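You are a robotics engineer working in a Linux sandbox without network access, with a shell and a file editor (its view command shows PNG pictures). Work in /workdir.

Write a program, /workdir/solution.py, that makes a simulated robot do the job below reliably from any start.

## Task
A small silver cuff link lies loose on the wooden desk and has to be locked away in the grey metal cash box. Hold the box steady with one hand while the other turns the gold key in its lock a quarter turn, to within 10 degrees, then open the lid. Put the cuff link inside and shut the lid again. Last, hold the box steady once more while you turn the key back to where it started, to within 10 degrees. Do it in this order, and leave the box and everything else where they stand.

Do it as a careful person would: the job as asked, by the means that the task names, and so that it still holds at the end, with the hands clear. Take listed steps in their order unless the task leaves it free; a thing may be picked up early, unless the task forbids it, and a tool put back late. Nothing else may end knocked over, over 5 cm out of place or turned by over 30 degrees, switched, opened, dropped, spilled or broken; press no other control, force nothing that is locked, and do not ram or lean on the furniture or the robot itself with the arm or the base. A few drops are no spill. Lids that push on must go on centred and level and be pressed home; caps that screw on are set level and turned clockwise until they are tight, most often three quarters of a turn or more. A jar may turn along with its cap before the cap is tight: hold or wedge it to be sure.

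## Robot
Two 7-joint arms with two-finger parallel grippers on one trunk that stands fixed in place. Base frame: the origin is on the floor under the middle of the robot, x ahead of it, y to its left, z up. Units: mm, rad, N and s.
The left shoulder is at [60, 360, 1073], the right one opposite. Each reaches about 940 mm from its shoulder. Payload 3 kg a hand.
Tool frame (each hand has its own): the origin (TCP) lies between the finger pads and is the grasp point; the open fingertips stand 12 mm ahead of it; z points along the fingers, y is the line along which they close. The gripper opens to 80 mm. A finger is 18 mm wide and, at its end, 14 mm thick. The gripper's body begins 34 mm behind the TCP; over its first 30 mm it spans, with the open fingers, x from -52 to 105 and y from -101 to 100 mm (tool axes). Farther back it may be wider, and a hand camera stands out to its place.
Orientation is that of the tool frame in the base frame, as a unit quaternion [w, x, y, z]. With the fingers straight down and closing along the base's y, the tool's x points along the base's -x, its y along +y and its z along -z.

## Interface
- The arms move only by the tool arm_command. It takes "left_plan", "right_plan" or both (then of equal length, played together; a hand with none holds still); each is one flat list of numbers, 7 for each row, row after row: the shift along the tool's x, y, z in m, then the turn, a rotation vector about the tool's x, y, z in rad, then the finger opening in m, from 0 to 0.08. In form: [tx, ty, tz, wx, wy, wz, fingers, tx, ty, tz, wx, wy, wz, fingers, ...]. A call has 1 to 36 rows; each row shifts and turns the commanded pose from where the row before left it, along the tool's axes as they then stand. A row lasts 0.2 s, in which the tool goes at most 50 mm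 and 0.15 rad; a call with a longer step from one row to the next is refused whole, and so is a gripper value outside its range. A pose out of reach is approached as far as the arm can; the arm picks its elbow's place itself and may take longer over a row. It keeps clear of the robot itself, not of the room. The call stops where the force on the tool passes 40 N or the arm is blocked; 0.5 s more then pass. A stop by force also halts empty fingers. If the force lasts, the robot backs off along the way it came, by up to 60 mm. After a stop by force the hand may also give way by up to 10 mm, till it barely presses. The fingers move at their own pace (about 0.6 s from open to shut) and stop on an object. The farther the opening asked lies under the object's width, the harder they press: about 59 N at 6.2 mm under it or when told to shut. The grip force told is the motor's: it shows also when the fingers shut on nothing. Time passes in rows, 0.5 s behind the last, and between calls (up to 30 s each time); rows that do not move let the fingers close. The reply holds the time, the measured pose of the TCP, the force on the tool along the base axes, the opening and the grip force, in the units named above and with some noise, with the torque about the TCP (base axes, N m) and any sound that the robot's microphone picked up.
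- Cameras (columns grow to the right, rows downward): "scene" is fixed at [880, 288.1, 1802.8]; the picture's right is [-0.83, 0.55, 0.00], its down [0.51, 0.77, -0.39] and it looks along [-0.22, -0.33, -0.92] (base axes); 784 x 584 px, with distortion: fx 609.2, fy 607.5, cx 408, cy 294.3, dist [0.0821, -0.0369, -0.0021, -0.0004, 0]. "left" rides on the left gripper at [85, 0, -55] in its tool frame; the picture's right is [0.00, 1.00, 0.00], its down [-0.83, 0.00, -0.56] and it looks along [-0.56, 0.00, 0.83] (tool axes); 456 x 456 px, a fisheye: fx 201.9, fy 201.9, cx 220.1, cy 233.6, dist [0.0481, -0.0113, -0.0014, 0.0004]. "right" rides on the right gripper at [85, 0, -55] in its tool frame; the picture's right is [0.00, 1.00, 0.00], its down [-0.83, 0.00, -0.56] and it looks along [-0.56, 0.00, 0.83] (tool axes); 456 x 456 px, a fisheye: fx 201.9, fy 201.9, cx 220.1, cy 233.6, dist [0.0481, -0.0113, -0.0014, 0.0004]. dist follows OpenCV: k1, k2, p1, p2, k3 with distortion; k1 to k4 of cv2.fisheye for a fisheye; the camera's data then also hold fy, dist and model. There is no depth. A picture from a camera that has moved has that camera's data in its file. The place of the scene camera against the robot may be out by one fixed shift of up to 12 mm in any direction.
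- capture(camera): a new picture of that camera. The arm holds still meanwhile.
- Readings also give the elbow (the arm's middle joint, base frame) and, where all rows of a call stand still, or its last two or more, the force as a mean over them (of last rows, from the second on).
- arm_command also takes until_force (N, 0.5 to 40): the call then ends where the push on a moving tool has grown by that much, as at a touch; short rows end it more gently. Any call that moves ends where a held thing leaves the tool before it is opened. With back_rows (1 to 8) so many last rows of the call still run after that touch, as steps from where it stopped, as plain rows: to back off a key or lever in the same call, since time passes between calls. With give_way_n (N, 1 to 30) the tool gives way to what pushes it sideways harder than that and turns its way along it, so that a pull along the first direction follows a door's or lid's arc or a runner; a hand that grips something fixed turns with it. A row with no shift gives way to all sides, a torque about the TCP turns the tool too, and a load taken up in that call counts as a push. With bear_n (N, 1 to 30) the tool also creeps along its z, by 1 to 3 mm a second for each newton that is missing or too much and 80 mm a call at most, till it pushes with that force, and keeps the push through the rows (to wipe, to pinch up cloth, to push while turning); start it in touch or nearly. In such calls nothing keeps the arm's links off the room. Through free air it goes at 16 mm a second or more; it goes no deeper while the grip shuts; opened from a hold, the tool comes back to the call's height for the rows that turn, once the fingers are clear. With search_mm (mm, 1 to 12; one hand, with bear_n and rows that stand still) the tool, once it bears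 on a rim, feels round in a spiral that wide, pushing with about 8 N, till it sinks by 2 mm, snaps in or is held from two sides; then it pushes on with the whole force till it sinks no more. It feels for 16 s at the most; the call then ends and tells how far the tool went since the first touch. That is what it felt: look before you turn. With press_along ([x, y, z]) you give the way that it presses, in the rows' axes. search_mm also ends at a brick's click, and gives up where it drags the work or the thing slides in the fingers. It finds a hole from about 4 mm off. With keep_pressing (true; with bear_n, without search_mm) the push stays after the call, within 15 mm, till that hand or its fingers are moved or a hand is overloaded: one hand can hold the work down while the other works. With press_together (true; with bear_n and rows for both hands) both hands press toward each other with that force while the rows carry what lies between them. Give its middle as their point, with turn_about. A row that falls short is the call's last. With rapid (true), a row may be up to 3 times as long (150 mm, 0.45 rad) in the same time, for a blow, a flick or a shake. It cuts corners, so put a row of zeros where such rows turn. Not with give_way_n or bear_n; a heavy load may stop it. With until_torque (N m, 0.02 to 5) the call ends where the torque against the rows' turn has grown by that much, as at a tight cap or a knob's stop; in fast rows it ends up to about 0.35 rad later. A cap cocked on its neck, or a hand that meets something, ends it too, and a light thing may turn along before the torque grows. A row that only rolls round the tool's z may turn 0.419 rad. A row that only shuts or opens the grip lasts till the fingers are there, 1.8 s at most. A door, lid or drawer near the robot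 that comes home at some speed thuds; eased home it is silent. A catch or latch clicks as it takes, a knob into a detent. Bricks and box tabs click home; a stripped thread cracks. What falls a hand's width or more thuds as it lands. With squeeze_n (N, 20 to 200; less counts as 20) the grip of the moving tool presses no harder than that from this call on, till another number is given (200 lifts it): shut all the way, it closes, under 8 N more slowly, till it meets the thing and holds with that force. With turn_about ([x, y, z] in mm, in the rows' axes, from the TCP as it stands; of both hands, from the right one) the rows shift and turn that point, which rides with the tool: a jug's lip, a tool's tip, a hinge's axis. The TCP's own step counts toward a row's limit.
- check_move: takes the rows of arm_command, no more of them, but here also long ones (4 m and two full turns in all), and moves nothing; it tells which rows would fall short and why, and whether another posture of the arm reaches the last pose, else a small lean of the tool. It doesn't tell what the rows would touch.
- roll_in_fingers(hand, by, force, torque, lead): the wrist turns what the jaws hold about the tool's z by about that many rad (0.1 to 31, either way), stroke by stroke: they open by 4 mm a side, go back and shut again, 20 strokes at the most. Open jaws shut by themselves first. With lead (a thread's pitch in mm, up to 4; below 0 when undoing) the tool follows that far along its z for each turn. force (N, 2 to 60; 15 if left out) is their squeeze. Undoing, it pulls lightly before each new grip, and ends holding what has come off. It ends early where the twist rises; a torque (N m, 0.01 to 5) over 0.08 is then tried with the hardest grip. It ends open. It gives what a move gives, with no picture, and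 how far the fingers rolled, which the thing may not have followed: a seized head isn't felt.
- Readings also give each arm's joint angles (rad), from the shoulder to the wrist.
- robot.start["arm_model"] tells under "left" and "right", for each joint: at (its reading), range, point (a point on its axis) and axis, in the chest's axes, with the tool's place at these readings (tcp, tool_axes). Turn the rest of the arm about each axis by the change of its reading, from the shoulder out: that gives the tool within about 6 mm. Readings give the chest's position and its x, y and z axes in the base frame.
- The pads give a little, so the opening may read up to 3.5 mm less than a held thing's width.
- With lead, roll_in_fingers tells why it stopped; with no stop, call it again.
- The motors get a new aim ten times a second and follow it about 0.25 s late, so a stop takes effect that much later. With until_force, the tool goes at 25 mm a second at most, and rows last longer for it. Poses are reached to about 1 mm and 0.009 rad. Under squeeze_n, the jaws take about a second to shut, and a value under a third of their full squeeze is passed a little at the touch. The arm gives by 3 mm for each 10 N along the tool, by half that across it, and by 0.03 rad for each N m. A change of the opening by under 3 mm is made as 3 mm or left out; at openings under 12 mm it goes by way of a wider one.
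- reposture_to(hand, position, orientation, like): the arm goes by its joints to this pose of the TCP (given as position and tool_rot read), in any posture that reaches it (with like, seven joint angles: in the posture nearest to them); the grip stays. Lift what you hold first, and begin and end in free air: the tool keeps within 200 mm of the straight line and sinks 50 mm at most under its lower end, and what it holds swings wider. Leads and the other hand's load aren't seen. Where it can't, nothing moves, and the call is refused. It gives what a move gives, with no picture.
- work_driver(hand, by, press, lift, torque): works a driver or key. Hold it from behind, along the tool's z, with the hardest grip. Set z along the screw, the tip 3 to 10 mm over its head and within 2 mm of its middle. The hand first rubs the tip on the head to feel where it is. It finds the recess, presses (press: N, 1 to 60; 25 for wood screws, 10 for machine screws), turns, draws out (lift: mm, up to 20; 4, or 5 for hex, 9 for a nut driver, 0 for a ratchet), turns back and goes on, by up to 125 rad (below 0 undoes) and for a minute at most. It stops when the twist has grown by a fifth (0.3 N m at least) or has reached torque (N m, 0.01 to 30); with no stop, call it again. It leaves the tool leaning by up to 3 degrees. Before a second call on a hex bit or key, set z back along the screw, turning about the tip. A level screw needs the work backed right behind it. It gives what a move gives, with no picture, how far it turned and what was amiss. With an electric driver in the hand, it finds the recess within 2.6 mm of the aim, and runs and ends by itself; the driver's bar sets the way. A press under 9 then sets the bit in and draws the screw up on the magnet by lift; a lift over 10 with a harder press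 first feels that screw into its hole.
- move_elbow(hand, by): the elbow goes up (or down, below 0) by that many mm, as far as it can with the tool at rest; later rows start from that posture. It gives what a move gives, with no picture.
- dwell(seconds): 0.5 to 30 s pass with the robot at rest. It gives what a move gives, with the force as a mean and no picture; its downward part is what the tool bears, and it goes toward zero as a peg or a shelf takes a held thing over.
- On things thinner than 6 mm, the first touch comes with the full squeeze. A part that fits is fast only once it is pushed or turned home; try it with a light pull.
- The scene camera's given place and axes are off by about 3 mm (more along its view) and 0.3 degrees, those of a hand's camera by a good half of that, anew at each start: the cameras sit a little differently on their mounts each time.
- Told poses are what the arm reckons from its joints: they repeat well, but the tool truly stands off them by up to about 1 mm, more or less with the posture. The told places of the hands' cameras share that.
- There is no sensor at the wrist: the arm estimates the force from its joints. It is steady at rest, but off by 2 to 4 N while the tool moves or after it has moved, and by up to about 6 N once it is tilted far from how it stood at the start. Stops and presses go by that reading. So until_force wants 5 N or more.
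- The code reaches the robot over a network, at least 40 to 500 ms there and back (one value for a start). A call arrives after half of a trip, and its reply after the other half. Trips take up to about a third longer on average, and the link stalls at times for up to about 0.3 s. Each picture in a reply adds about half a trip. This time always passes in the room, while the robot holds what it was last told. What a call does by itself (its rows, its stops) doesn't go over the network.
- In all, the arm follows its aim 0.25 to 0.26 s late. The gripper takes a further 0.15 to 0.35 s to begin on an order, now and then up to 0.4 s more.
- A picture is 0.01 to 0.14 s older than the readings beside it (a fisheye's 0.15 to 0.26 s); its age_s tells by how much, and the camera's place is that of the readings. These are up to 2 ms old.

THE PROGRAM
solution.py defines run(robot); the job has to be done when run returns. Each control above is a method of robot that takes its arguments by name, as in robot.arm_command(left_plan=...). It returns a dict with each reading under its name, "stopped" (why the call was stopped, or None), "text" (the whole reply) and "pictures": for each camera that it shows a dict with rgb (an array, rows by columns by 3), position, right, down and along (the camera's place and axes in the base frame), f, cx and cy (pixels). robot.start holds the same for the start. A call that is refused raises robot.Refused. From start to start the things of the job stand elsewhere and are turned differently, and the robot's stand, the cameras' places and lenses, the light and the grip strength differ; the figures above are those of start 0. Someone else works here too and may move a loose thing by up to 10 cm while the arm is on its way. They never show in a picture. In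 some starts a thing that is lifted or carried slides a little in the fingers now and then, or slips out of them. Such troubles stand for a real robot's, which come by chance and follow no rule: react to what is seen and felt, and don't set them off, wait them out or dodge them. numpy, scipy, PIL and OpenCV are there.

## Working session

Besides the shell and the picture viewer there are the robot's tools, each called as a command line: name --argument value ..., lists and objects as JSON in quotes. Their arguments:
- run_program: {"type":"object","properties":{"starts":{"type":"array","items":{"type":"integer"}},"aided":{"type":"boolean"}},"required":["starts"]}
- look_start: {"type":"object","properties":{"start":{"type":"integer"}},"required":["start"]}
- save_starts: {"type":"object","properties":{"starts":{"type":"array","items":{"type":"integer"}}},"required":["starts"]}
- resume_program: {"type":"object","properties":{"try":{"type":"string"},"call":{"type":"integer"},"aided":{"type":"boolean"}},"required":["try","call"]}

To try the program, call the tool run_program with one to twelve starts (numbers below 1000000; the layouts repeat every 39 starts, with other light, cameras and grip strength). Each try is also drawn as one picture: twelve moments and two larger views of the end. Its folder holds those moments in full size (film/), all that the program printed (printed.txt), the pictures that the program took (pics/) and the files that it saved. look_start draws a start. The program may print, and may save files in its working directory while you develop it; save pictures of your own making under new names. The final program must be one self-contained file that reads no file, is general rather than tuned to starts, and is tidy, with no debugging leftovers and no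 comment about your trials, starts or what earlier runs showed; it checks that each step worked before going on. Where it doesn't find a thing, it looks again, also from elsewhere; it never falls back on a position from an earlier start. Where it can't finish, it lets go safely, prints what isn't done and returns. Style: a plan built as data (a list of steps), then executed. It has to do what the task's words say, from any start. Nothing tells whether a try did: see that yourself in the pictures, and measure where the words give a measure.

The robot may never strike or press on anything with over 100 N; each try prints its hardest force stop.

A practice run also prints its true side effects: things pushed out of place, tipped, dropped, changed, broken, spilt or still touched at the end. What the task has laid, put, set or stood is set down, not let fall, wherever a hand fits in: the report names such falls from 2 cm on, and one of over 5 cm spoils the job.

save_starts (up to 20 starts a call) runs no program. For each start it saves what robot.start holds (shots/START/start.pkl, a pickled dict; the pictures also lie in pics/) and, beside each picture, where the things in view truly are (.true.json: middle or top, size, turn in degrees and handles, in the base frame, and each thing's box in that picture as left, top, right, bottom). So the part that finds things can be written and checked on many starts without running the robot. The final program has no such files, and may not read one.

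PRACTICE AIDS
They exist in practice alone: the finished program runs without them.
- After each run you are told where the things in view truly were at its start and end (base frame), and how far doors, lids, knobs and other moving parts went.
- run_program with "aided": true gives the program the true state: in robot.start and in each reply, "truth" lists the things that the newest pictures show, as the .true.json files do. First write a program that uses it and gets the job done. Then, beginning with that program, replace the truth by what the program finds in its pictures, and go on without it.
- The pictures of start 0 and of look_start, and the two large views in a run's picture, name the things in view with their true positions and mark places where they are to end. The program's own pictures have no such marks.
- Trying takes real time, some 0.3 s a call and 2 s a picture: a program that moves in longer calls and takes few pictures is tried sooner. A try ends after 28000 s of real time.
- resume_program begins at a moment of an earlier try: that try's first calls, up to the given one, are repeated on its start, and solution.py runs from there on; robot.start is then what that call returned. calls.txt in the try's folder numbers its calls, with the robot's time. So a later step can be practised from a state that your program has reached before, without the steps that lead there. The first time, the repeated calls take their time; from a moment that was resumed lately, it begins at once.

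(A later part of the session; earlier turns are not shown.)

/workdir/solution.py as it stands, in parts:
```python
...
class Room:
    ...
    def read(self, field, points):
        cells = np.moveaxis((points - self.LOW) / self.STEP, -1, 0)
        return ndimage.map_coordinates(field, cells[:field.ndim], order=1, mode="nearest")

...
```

```bash
cd /workdir; wc -l solution.py; python3 -c "import ast;ast.parse(open('solution.py').read())"; ls; ls runs | tail -5
```

```text
1777 solution.py
aid.py
base.py
build.py
cam.py
dev.py
emb.py
embed.py
log.py
m1.py
m2.py
m3.py
m4.py
p_fric.py
p_key.py
p_r.py
p_see.py
p_x.py
pics
proto.py
runs
shots
solution.py
solution_038.py
src
src_bak1
src_bak2
src_bak3
src_bak4
src_bak5
src_bak6
src_bak7
src_bak8
start0
t_box.py
t_cal.py
t_depth.py
t_edge.py
t_edge2.py
t_edge3.py
t_eff.py
t_feat.py
t_h.py
t_in.py
t_in2.py
t_kb.py
t_kb2.py
t_kb3.py
t_kc.py
t_key.py
t_key2.py
t_keyv.py
t_kv2.py
t_lid.py
t_lidv.py
t_link.py
t_look.py
t_p.py
t_reach.py
t_reach2.py
t_route.py
t_route2.py
t_slide.py
t_st.py
t_tmp.py
t_tmp2.py
t_tmp3.py
t_torque.py
t_travel.py
t_travel2.py
t_x.py
tbl.py
trueroom.py
v
v_k2.py
v_key.py
v_l2.py
v_link.py
v_rect.py
v_show.py
v_tip.py
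040_start44
041_start10
042_start10
042_start49
042_start66
```

run_program --starts '[931949,708221,233707,375011,679111,485906,979566,567070,564990,638963]'

```text
start 931949: the program ran to its end; ended at 6431 s after 3718 calls; force stops 2, the hardest at 44 N; side effects: none; picture: runs/043_start931949/film.png
truly, at the start (base frame, mm): cash box middle [741.0, 14.0, 787.0], turned 65.0 degrees; cash box key middle [829.0, -27.0, 793.0], turned to 0.0 degrees (shut 0.0, open 90.0); cash box lid middle [743.0, 13.0, 837.0], turned to -0.0 degrees (shut 0.0, open 105.0); cuff link middle [659.0, 454.0, 768.0], turned 103.0 degrees; hole punch lever middle [685.0, -280.0, 818.0], turned to -0.0 degrees (shut 0.0, open 16.0); hole punch middle [695.0, -280.0, 779.0], turned -90.0 degrees
truly, at the end (base frame, mm): cash box middle [731.0, 0.0, 787.0], turned 75.0 degrees; cash box key middle [825.0, -26.0, 793.0], turned to 16.8 degrees (shut 0.0, open 90.0); cash box lid middle [734.0, -1.0, 836.0], turned to -0.0 degrees (shut 0.0, open 105.0); cuff link middle [725.0, -35.0, 772.0], turned 76.0 degrees; hole punch lever middle [685.0, -280.0, 818.0], turned to -0.0 degrees (shut 0.0, open 16.0)
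truly, parts that move: cash box key turns from 0 (shut) to 90 (open) degrees: 0 at the start, 0 to 89.7 on the way, 16.8 at the end; cash box lid turns from 0 (shut) to 105 (open) degrees: -0 at the start, -0 to 105 on the way, -0 at the end; hole punch lever turns from 0 (shut) to 16 (open) degrees: -0 at the start, -0 to -0 on the way, -0 at the end; adding machine plus key slides from 0 (shut) to 4 (open) mm: -0 at the start, -0 to -0 on the way, -0 at the end; adding machine minus key slides from 0 (shut) to 4 (open) mm: -0 at the start, -0 to -0 on the way, -0 at the end; adding machine times key slides from 0 (shut) to 4 (open) mm: -0 at the start, -0 to -0 on the way, -0 at the end; adding machine three key slides from 0 (shut) to 4 (open) mm: -0 at the start, -0 to -0 on the way, -0 at the end; adding machine clear key slides from 0 (shut) to 4 (open) mm: -0 at the start, -0 to -0 on the way, -0 at the end
Trying to turn the key a quarter turn: it found no way there; nothing moved
Trying to turn the key back: the key does not turn far enough
Trying to turn the key back: the key does not turn far enough
Trying to turn the key back: the key does not turn far enough
Trying to turn the key back: the key does not turn far enough
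Trying to turn the key back: the key does not turn far enough
Trying to turn the key back: no arm reaches the key
Not done: turn the key back; clear the hands

start 708221: the program ran to its end; ended at 730 s after 417 calls; force stops 0; side effects: none; picture: runs/043_start708221/film.png
truly, at the start (base frame, mm): cash box middle [761.0, -65.0, 786.0], turned 170.0 degrees; cash box key middle [779.0, 31.0, 793.0], turned to 0.0 degrees (shut 0.0, open 90.0); cash box lid middle [761.0, -63.0, 836.0], turned to -0.0 degrees (shut 0.0, open 105.0); cuff link middle [648.0, 227.0, 768.0], turned -178.0 degrees; hole punch lever middle [685.0, -280.0, 818.0], turned to -0.0 degrees (shut 0.0, open 16.0); hole punch middle [695.0, -280.0, 779.0], turned -90.0 degrees
truly, at the end (base frame, mm): cash box middle [762.0, -68.0, 787.0], turned 170.0 degrees; cash box key middle [779.0, 28.0, 793.0], turned to 0.0 degrees (shut 0.0, open 90.0); cash box lid middle [762.0, -66.0, 836.0], turned to -0.0 degrees (shut 0.0, open 105.0); hole punch lever middle [685.0, -280.0, 818.0], turned to -0.0 degrees (shut 0.0, open 16.0)
truly, parts that move: cash box key turns from 0 (shut) to 90 (open) degrees: 0 at the start, 0 to 90 on the way, 0 at the end; cash box lid turns from 0 (shut) to 105 (open) degrees: -0 at the start, -0 to 67.2 on the way, -0 at the end; hole punch lever turns from 0 (shut) to 16 (open) degrees: -0 at the start, -0 to -0 on the way, -0 at the end; adding machine plus key slides from 0 (shut) to 4 (open) mm: -0 at the start, -0 to -0 on the way, -0 at the end; adding machine minus key slides from 0 (shut) to 4 (open) mm: -0 at the start, -0 to -0 on the way, -0 at the end; adding machine times key slides from 0 (shut) to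 4 (open) mm: -0 at the start, -0 to -0 on the way, -0 at the end; adding machine clear key slides from 0 (shut) to 4 (open) mm: -0 at the start, -0 to -0 on the way, -0 at the end; desk lamp switch slides from 0 (shut) to 2 (open) mm: -0 at the start, -0 to -0 on the way, -0 at the end
Trying to put the cuff link in the box: the cuff link has gone from its place
Trying to put the cuff link in the box: the cuff link is not to be seen in the box
The cuff link is locked away.

start 233707: the program ran to its end; ended at 496 s after 294 calls; force stops 0; side effects: none; picture: runs/043_start233707/film.png
truly, at the start (base frame, mm): cash box middle [848.0, -6.0, 786.0], turned -108.0 degrees; cash box key middle [755.0, 25.0, 793.0], turned to 0.0 degrees (shut 0.0, open 90.0); cash box lid middle [846.0, -5.0, 836.0], turned to -0.0 degrees (shut 0.0, open 105.0); cuff link middle [635.0, 435.0, 768.0], turned 159.0 degrees; hole punch lever middle [685.0, -280.0, 818.0], turned to -0.0 degrees (shut 0.0, open 16.0)
truly, at the end (base frame, mm): cash box middle [851.0, -7.0, 787.0], turned -107.0 degrees; cash box key middle [758.0, 22.0, 793.0], turned to 0.0 degrees (shut 0.0, open 90.0); cash box lid middle [849.0, -6.0, 836.0], turned to -0.0 degrees (shut 0.0, open 105.0); hole punch lever middle [685.0, -280.0, 818.0], turned to -0.0 degrees (shut 0.0, open 16.0)
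truly, parts that move: cash box key turns from 0 (shut) to 90 (open) degrees: 0 at the start, 0 to 90 on the way, 0 at the end; cash box lid turns from 0 (shut) to 105 (open) degrees: -0 at the start, -0 to 70.4 on the way, -0 at the end; hole punch lever turns from 0 (shut) to 16 (open) degrees: -0 at the start, -0 to -0 on the way, -0 at the end; adding machine plus key slides from 0 (shut) to 4 (open) mm: -0 at the start, -0 to -0 on the way, -0 at the end; adding machine minus key slides from 0 (shut) to 4 (open) mm: -0 at the start, -0 to -0 on the way, -0 at the end; adding machine times key slides from 0 (shut) to 4 (open) mm: -0 at the start, -0 to -0 on the way, -0 at the end; adding machine clear key slides from 0 (shut) to 4 (open) mm: -0 at the start, -0 to -0 on the way, -0 at the end; adding machine three key slides from 0 (shut) to 4 (open) mm: -0 at the start, -0 to -0 on the way, -0 at the end
The cuff link is locked away.

start 375011: the program ran to its end; ended at 514 s after 289 calls; force stops 1, the hardest at 55 N; side effects: none; picture: runs/043_start375011/film.png
truly, at the start (base frame, mm): cash box middle [840.0, 38.0, 786.0], turned -135.0 degrees; cash box key middle [772.0, 108.0, 793.0], turned to 0.0 degrees (shut 0.0, open 90.0); cash box lid middle [838.0, 40.0, 836.0], turned to -0.0 degrees (shut 0.0, open 105.0); cuff link middle [638.0, 160.0, 768.0], turned 124.0 degrees; hole punch lever middle [685.0, -230.0, 818.0], turned to -0.0 degrees (shut 0.0, open 16.0); gift receipt card middle [760.0, 250.0, 760.0], turned -93.0 degrees; invoice card middle [760.0, 395.0, 760.0], turned -86.0 degrees; hole punch middle [695.0, -230.0, 779.0], turned -90.0 degrees
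truly, at the end (base frame, mm): cash box middle [845.0, 37.0, 787.0], turned -136.0 degrees; cash box key middle [777.0, 107.0, 793.0], turned to 0.0 degrees (shut 0.0, open 90.0); cash box lid middle [843.0, 39.0, 836.0], turned to -0.0 degrees (shut 0.0, open 105.0); hole punch lever middle [685.0, -230.0, 818.0], turned to -0.0 degrees (shut 0.0, open 16.0)
truly, parts that move: cash box key turns from 0 (shut) to 90 (open) degrees: 0 at the start, 0 to 90 on the way, 0 at the end; cash box lid turns from 0 (shut) to 105 (open) degrees: -0 at the start, -0 to 70.6 on the way, -0 at the end; hole punch lever turns from 0 (shut) to 16 (open) degrees: -0 at the start, -0 to -0 on the way, -0 at the end; top drawer slides from 0 (shut) to 315 (open) mm: 0 at the start, 0 to 0 on the way, 0 at the end; slides drawer slides from 0 (shut) to 150 (open) mm: 0 at the start, 0 to 0 on the way, 0 at the end; blocks drawer slides from 0 (shut) to 150 (open) mm: 0 at the start, 0 to 0 on the way, 0 at the end; thread drawer slides from 0 (shut) to 150 (open) mm: 0 at the start, 0 to 0 on the way, 0 at the end; old cards drawer slides from 0 (shut) to 150 (open) mm: 0 at the start, 0 to 0 on the way, 0 at the end
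The cuff link is locked away.

start 679111: the program ran to its end; ended at 697 s after 356 calls; force stops 0; side effects: none; picture: runs/043_start679111/film.png
truly, at the start (base frame, mm): cash box middle [707.0, 130.0, 787.0], turned -81.0 degrees; cash box key middle [611.0, 114.0, 793.0], turned to 0.0 degrees (shut 0.0, open 90.0); cash box lid middle [705.0, 129.0, 837.0], turned to -0.0 degrees (shut 0.0, open 105.0); cuff link middle [625.0, 313.0, 768.0], turned -122.0 degrees; hole punch lever middle [685.0, -280.0, 818.0], turned to -0.0 degrees (shut 0.0, open 16.0); hole punch middle [695.0, -280.0, 779.0], turned -90.0 degrees
truly, at the end (base frame, mm): cash box middle [714.0, 129.0, 787.0], turned -82.0 degrees; cash box key middle [617.0, 115.0, 794.0], turned to 0.0 degrees (shut 0.0, open 90.0); cash box lid middle [711.0, 128.0, 837.0], turned to -0.0 degrees (shut 0.0, open 105.0); hole punch lever middle [685.0, -280.0, 818.0], turned to -0.0 degrees (shut 0.0, open 16.0)
truly, parts that move: cash box key turns from 0 (shut) to 90 (open) degrees: 0 at the start, 0 to 90 on the way, 0 at the end; cash box lid turns from 0 (shut) to 105 (open) degrees: -0 at the start, -0 to 105 on the way, -0 at the end; hole punch lever turns from 0 (shut) to 16 (open) degrees: -0 at the start, -0 to -0 on the way, -0 at the end; adding machine plus key slides from 0 (shut) to 4 (open) mm: -0 at the start, -0 to -0 on the way, -0 at the end; adding machine minus key slides from 0 (shut) to 4 (open) mm: -0 at the start, -0 to -0 on the way, -0 at the end; adding machine times key slides from 0 (shut) to 4 (open) mm: -0 at the start, -0 to -0 on the way, -0 at the end; adding machine clear key slides from 0 (shut) to 4 (open) mm: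 -0 at the start, -0 to -0 on the way, -0 at the end; adding machine three key slides from 0 (shut) to 4 (open) mm: -0 at the start, -0 to -0 on the way, -0 at the end
The cuff link is locked away.

start 485906: the program ran to its end; ended at 586 s after 346 calls; force stops 0; side effects: none; picture: runs/043_start485906/film.png
truly, at the start (base frame, mm): cash box middle [741.0, 14.0, 787.0], turned 65.0 degrees; cash box key middle [829.0, -27.0, 793.0], turned to 0.0 degrees (shut 0.0, open 90.0); cash box lid middle [743.0, 13.0, 837.0], turned to -0.0 degrees (shut 0.0, open 105.0); cuff link middle [659.0, 454.0, 768.0], turned 103.0 degrees; hole punch lever middle [685.0, -280.0, 818.0], turned to -0.0 degrees (shut 0.0, open 16.0); hole punch middle [695.0, -280.0, 779.0], turned -90.0 degrees
truly, at the end (base frame, mm): cash box middle [737.0, 14.0, 787.0], turned 64.0 degrees; cash box key middle [825.0, -30.0, 793.0], turned to 90.0 degrees (shut 0.0, open 90.0); cash box lid middle [739.0, 12.0, 837.0], turned to -0.0 degrees (shut 0.0, open 105.0); cuff link middle [659.0, 454.0, 768.0], turned 103.0 degrees; hole punch lever middle [685.0, -280.0, 818.0], turned to -0.0 degrees (shut 0.0, open 16.0)
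truly, parts that move: cash box key turns from 0 (shut) to 90 (open) degrees: 0 at the start, 0 to 90 on the way, 90 at the end; cash box lid turns from 0 (shut) to 105 (open) degrees: -0 at the start, -0 to -0 on the way, -0 at the end; hole punch lever turns from 0 (shut) to 16 (open) degrees: -0 at the start, -0 to -0 on the way, -0 at the end; buttons drawer slides from 0 (shut) to 150 (open) mm: 0 at the start, 0 to 0 on the way, 0 at the end; coins drawer slides from 0 (shut) to 150 (open) mm: 0 at the start, 0 to 0 on the way, 0 at the end; thread drawer slides from 0 (shut) to 150 (open) mm: 0 at the start, 0 to 0 on the way, 0 at the end; adding machine plus key slides from 0 (shut) to 4 (open) mm: -0 at the start, -0 to -0 on the way, -0 at the end; pins drawer slides from 0 (shut) to 150 (open) mm: 0 at the start, 0 to 0 on the way, 0 at the end
Trying to open the lid: no arm can take the cuff link out of the lid's way
Trying to open the lid: no arm can take the cuff link out of the lid's way
Trying to open the lid: no arm can take the cuff link out of the lid's way
Trying to open the lid: no arm can take the cuff link out of the lid's way
Not done: open the lid; put the cuff link in the box; shut the lid; find the key again; turn the key back; clear the hands

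start 979566: the program ran to its end; ended at 644 s after 394 calls; force stops 0; side effects: none; picture: runs/043_start979566/film.png
truly, at the start (base frame, mm): cash box middle [809.0, -27.0, 786.0], turned 19.0 degrees; cash box key middle [841.0, -119.0, 793.0], turned to 0.0 degrees (shut 0.0, open 90.0); cash box lid middle [810.0, -29.0, 836.0], turned to -0.0 degrees (shut 0.0, open 105.0); cuff link middle [636.0, 118.0, 768.0], turned -138.0 degrees
truly, at the end (base frame, mm): cash box middle [813.0, -27.0, 787.0], turned 21.0 degrees; cash box key middle [847.0, -119.0, 793.0], turned to 0.0 degrees (shut 0.0, open 90.0); cash box lid middle [813.0, -29.0, 836.0], turned to -0.0 degrees (shut 0.0, open 105.0); hole punch lever middle [685.0, -280.0, 818.0], turned to -0.0 degrees (shut 0.0, open 16.0)
truly, parts that move: cash box key turns from 0 (shut) to 90 (open) degrees: 0 at the start, 0 to 90 on the way, 0 at the end; cash box lid turns from 0 (shut) to 105 (open) degrees: -0 at the start, -0 to 105 on the way, -0 at the end; hole punch lever turns from 0 (shut) to 16 (open) degrees: -0 at the start, -0 to -0 on the way, -0 at the end; top drawer slides from 0 (shut) to 315 (open) mm: 0 at the start, 0 to 0 on the way, 0 at the end; old cards drawer slides from 0 (shut) to 150 (open) mm: 0 at the start, 0 to 0 on the way, 0 at the end; blocks drawer slides from 0 (shut) to 150 (open) mm: 0 at the start, 0 to 0 on the way, 0 at the end; thread drawer slides from 0 (shut) to 150 (open) mm: 0 at the start, 0 to 0 on the way, 0 at the end; slides drawer slides from 0 (shut) to 150 (open) mm: 0 at the start, 0 to 0 on the way, 0 at the end
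The cuff link is locked away.

start 567070: the program ran to its end; ended at 1054 s after 505 calls; force stops 1, the hardest at 41 N; side effects: none; picture: runs/043_start567070/film.png
truly, at the start (base frame, mm): cash box middle [713.0, 4.0, 786.0], turned 83.0 degrees; cash box key middle [810.0, -8.0, 793.0], turned to 0.0 degrees (shut 0.0, open 90.0); cash box lid middle [715.0, 4.0, 836.0], turned to -0.0 degrees (shut 0.0, open 105.0); cuff link middle [572.0, 300.0, 768.0], turned 164.0 degrees; hole punch lever middle [635.0, -280.0, 818.0], turned to -0.0 degrees (shut 0.0, open 16.0); hole punch middle [645.0, -280.0, 779.0], turned -90.0 degrees
truly, at the end (base frame, mm): cash box middle [715.0, 4.0, 787.0], turned 82.0 degrees; cash box key middle [812.0, -9.0, 793.0], turned to 39.7 degrees (shut 0.0, open 90.0); cash box lid middle [718.0, 4.0, 836.0], turned to -0.0 degrees (shut 0.0, open 105.0); hole punch lever middle [635.0, -280.0, 818.0], turned to -0.0 degrees (shut 0.0, open 16.0)
truly, parts that move: cash box key turns from 0 (shut) to 90 (open) degrees: 0 at the start, 0 to 90 on the way, 39.7 at the end; cash box lid turns from 0 (shut) to 105 (open) degrees: -0 at the start, -0 to 105 on the way, -0 at the end; hole punch lever turns from 0 (shut) to 16 (open) degrees: -0 at the start, -0 to -0 on the way, -0 at the end; blocks drawer slides from 0 (shut) to 150 (open) mm: 0 at the start, 0 to 0 on the way, 0 at the end; slides drawer slides from 0 (shut) to 150 (open) mm: 0 at the start, 0 to 0 on the way, 0 at the end; stamps drawer slides from 0 (shut) to 150 (open) mm: 0 at the start, 0 to 0 on the way, 0 at the end; old cards drawer slides from 0 (shut) to 150 (open) mm: 0 at the start, 0 to 0 on the way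, 0 at the end; top drawer slides from 0 (shut) to 315 (open) mm: 0 at the start, 0 to 0 on the way, 0 at the end
Trying to turn the key back: there is no free way for the right arm
Trying to turn the key back: no arm reaches the key
Trying to turn the key back: no arm reaches the key
Trying to turn the key back: no arm reaches the key
Trying to turn the key back: no arm reaches the key
Trying to turn the key back: no arm reaches the key
Not done: turn the key back; clear the hands

start 564990: the program ran to its end; ended at 662 s after 358 calls; force stops 0; side effects: none; picture: runs/043_start564990/film.png
truly, at the start (base frame, mm): cash box middle [704.0, -29.0, 786.0], turned -22.0 degrees; cash box key middle [667.0, -119.0, 793.0], turned to 0.0 degrees (shut 0.0, open 90.0); cash box lid middle [703.0, -31.0, 836.0], turned to -0.0 degrees (shut 0.0, open 105.0); cuff link middle [649.0, 153.0, 768.0], turned 105.0 degrees; hole punch lever middle [635.0, -280.0, 818.0], turned to -0.0 degrees (shut 0.0, open 16.0); hole punch middle [645.0, -280.0, 779.0], turned -90.0 degrees
truly, at the end (base frame, mm): cash box middle [705.0, -28.0, 787.0], turned -23.0 degrees; cash box key middle [667.0, -118.0, 793.0], turned to 0.0 degrees (shut 0.0, open 90.0); cash box lid middle [704.0, -30.0, 836.0], turned to -0.0 degrees (shut 0.0, open 105.0); hole punch lever middle [635.0, -280.0, 818.0], turned to -0.0 degrees (shut 0.0, open 16.0)
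truly, parts that move: cash box key turns from 0 (shut) to 90 (open) degrees: 0 at the start, 0 to 90 on the way, 0 at the end; cash box lid turns from 0 (shut) to 105 (open) degrees: -0 at the start, -0 to 105 on the way, -0 at the end; hole punch lever turns from 0 (shut) to 16 (open) degrees: -0 at the start, -0 to -0 on the way, -0 at the end; old cards drawer slides from 0 (shut) to 150 (open) mm: 0 at the start, 0 to 0 on the way, 0 at the end; spare drawer slides from 0 (shut) to 150 (open) mm: 0 at the start, 0 to 0 on the way, 0 at the end; thread drawer slides from 0 (shut) to 150 (open) mm: -0 at the start, -0 to -0 on the way, -0 at the end; blocks drawer slides from 0 (shut) to 150 (open) mm: 0 at the start, 0 to 0 on the way, 0 at the end; pins drawer slides from 0 (shut) to 150 (open) mm: 0 at the start, 0 to 0 on the way, 0 at the end
Trying to open the lid: the cuff link has slipped from the fingers
The cuff link is locked away.

start 638963: the program ran to its end; ended at 641 s after 360 calls; force stops 0; side effects: none; picture: runs/043_start638963/film.png
truly, at the start (base frame, mm): cash box middle [840.0, 38.0, 786.0], turned -136.0 degrees; cash box lid middle [838.0, 40.0, 836.0], turned to -0.0 degrees (shut 0.0, open 105.0); cuff link middle [638.0, 160.0, 768.0], turned 124.0 degrees; hole punch lever middle [685.0, -230.0, 818.0], turned to -0.0 degrees (shut 0.0, open 16.0); hole punch middle [695.0, -230.0, 779.0], turned -90.0 degrees
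truly, at the end (base frame, mm): cash box middle [842.0, 37.0, 787.0], turned -135.0 degrees; cash box key middle [773.0, 106.0, 793.0], turned to 0.0 degrees (shut 0.0, open 90.0); cash box lid middle [840.0, 38.0, 836.0], turned to -0.0 degrees (shut 0.0, open 105.0); hole punch lever middle [685.0, -230.0, 818.0], turned to -0.0 degrees (shut 0.0, open 16.0)
truly, parts that move: cash box lid turns from 0 (shut) to 105 (open) degrees: -0 at the start, -0 to 71.6 on the way, -0 at the end; hole punch lever turns from 0 (shut) to 16 (open) degrees: -0 at the start, -0 to -0 on the way, -0 at the end; cash box key turns from 0 (shut) to 90 (open) degrees: 0 at the start, 0 to 90 on the way, 0 at the end; top drawer slides from 0 (shut) to 315 (open) mm: 0 at the start, 0 to 0 on the way, 0 at the end; slides drawer slides from 0 (shut) to 150 (open) mm: 0 at the start, 0 to 0 on the way, 0 at the end; blocks drawer slides from 0 (shut) to 150 (open) mm: -0 at the start, -0 to -0 on the way, -0 at the end; thread drawer slides from 0 (shut) to 150 (open) mm: 0 at the start, 0 to 0 on the way, 0 at the end; old cards drawer slides from 0 (shut) to 150 (open) mm: 0 at the start, 0 to 0 on the way, 0 at the end
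Trying to turn the key a quarter turn: it found no way there; nothing moved
Trying to turn the key back: it found no way there; nothing moved
The cuff link is locked away.
```

```bash
cd /workdir
cp solution.py solution_043.py; for s in 931949 708221 233707 375011 679111 485906 979566 567070 564990 638963; do echo $s $((s%39)); done; wc -l src/*; ls runs/043_start708221 runs/043_start708221/pics | tail -40
```

```text
931949 5
708221 20
233707 19
375011 26
679111 4
485906 5
979566 3
567070 10
564990 36
638963 26
   97 src/a_geom.py
  165 src/b_robot.py
  234 src/c_box.py
   74 src/d_hands.py
  323 src/e_plan.py
  121 src/f_eyes.py
   77 src/g_room.py
  197 src/h_find.py
  489 src/i_job.py
 1777 total
187_left.json
187_left.png
254_left.json
254_left.png
261_left.json
261_left.png
321_left.json
321_left.png
327_left.json
327_left.png
350_left.json
350_left.png
351_scene.json
351_scene.png
357_left.json
357_left.png
361_left.json
361_left.png
366_left.json
366_left.png
369_left.json
369_left.png
376_left.json
376_left.png
388_left.json
388_left.png
395_left.json
395_left.png
405_right.json
405_right.png
406_scene.json
406_scene.png
413_left.json
413_left.png
419_left.json
419_left.png
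450_left.json
450_left.png
455_left.json
455_left.png
```

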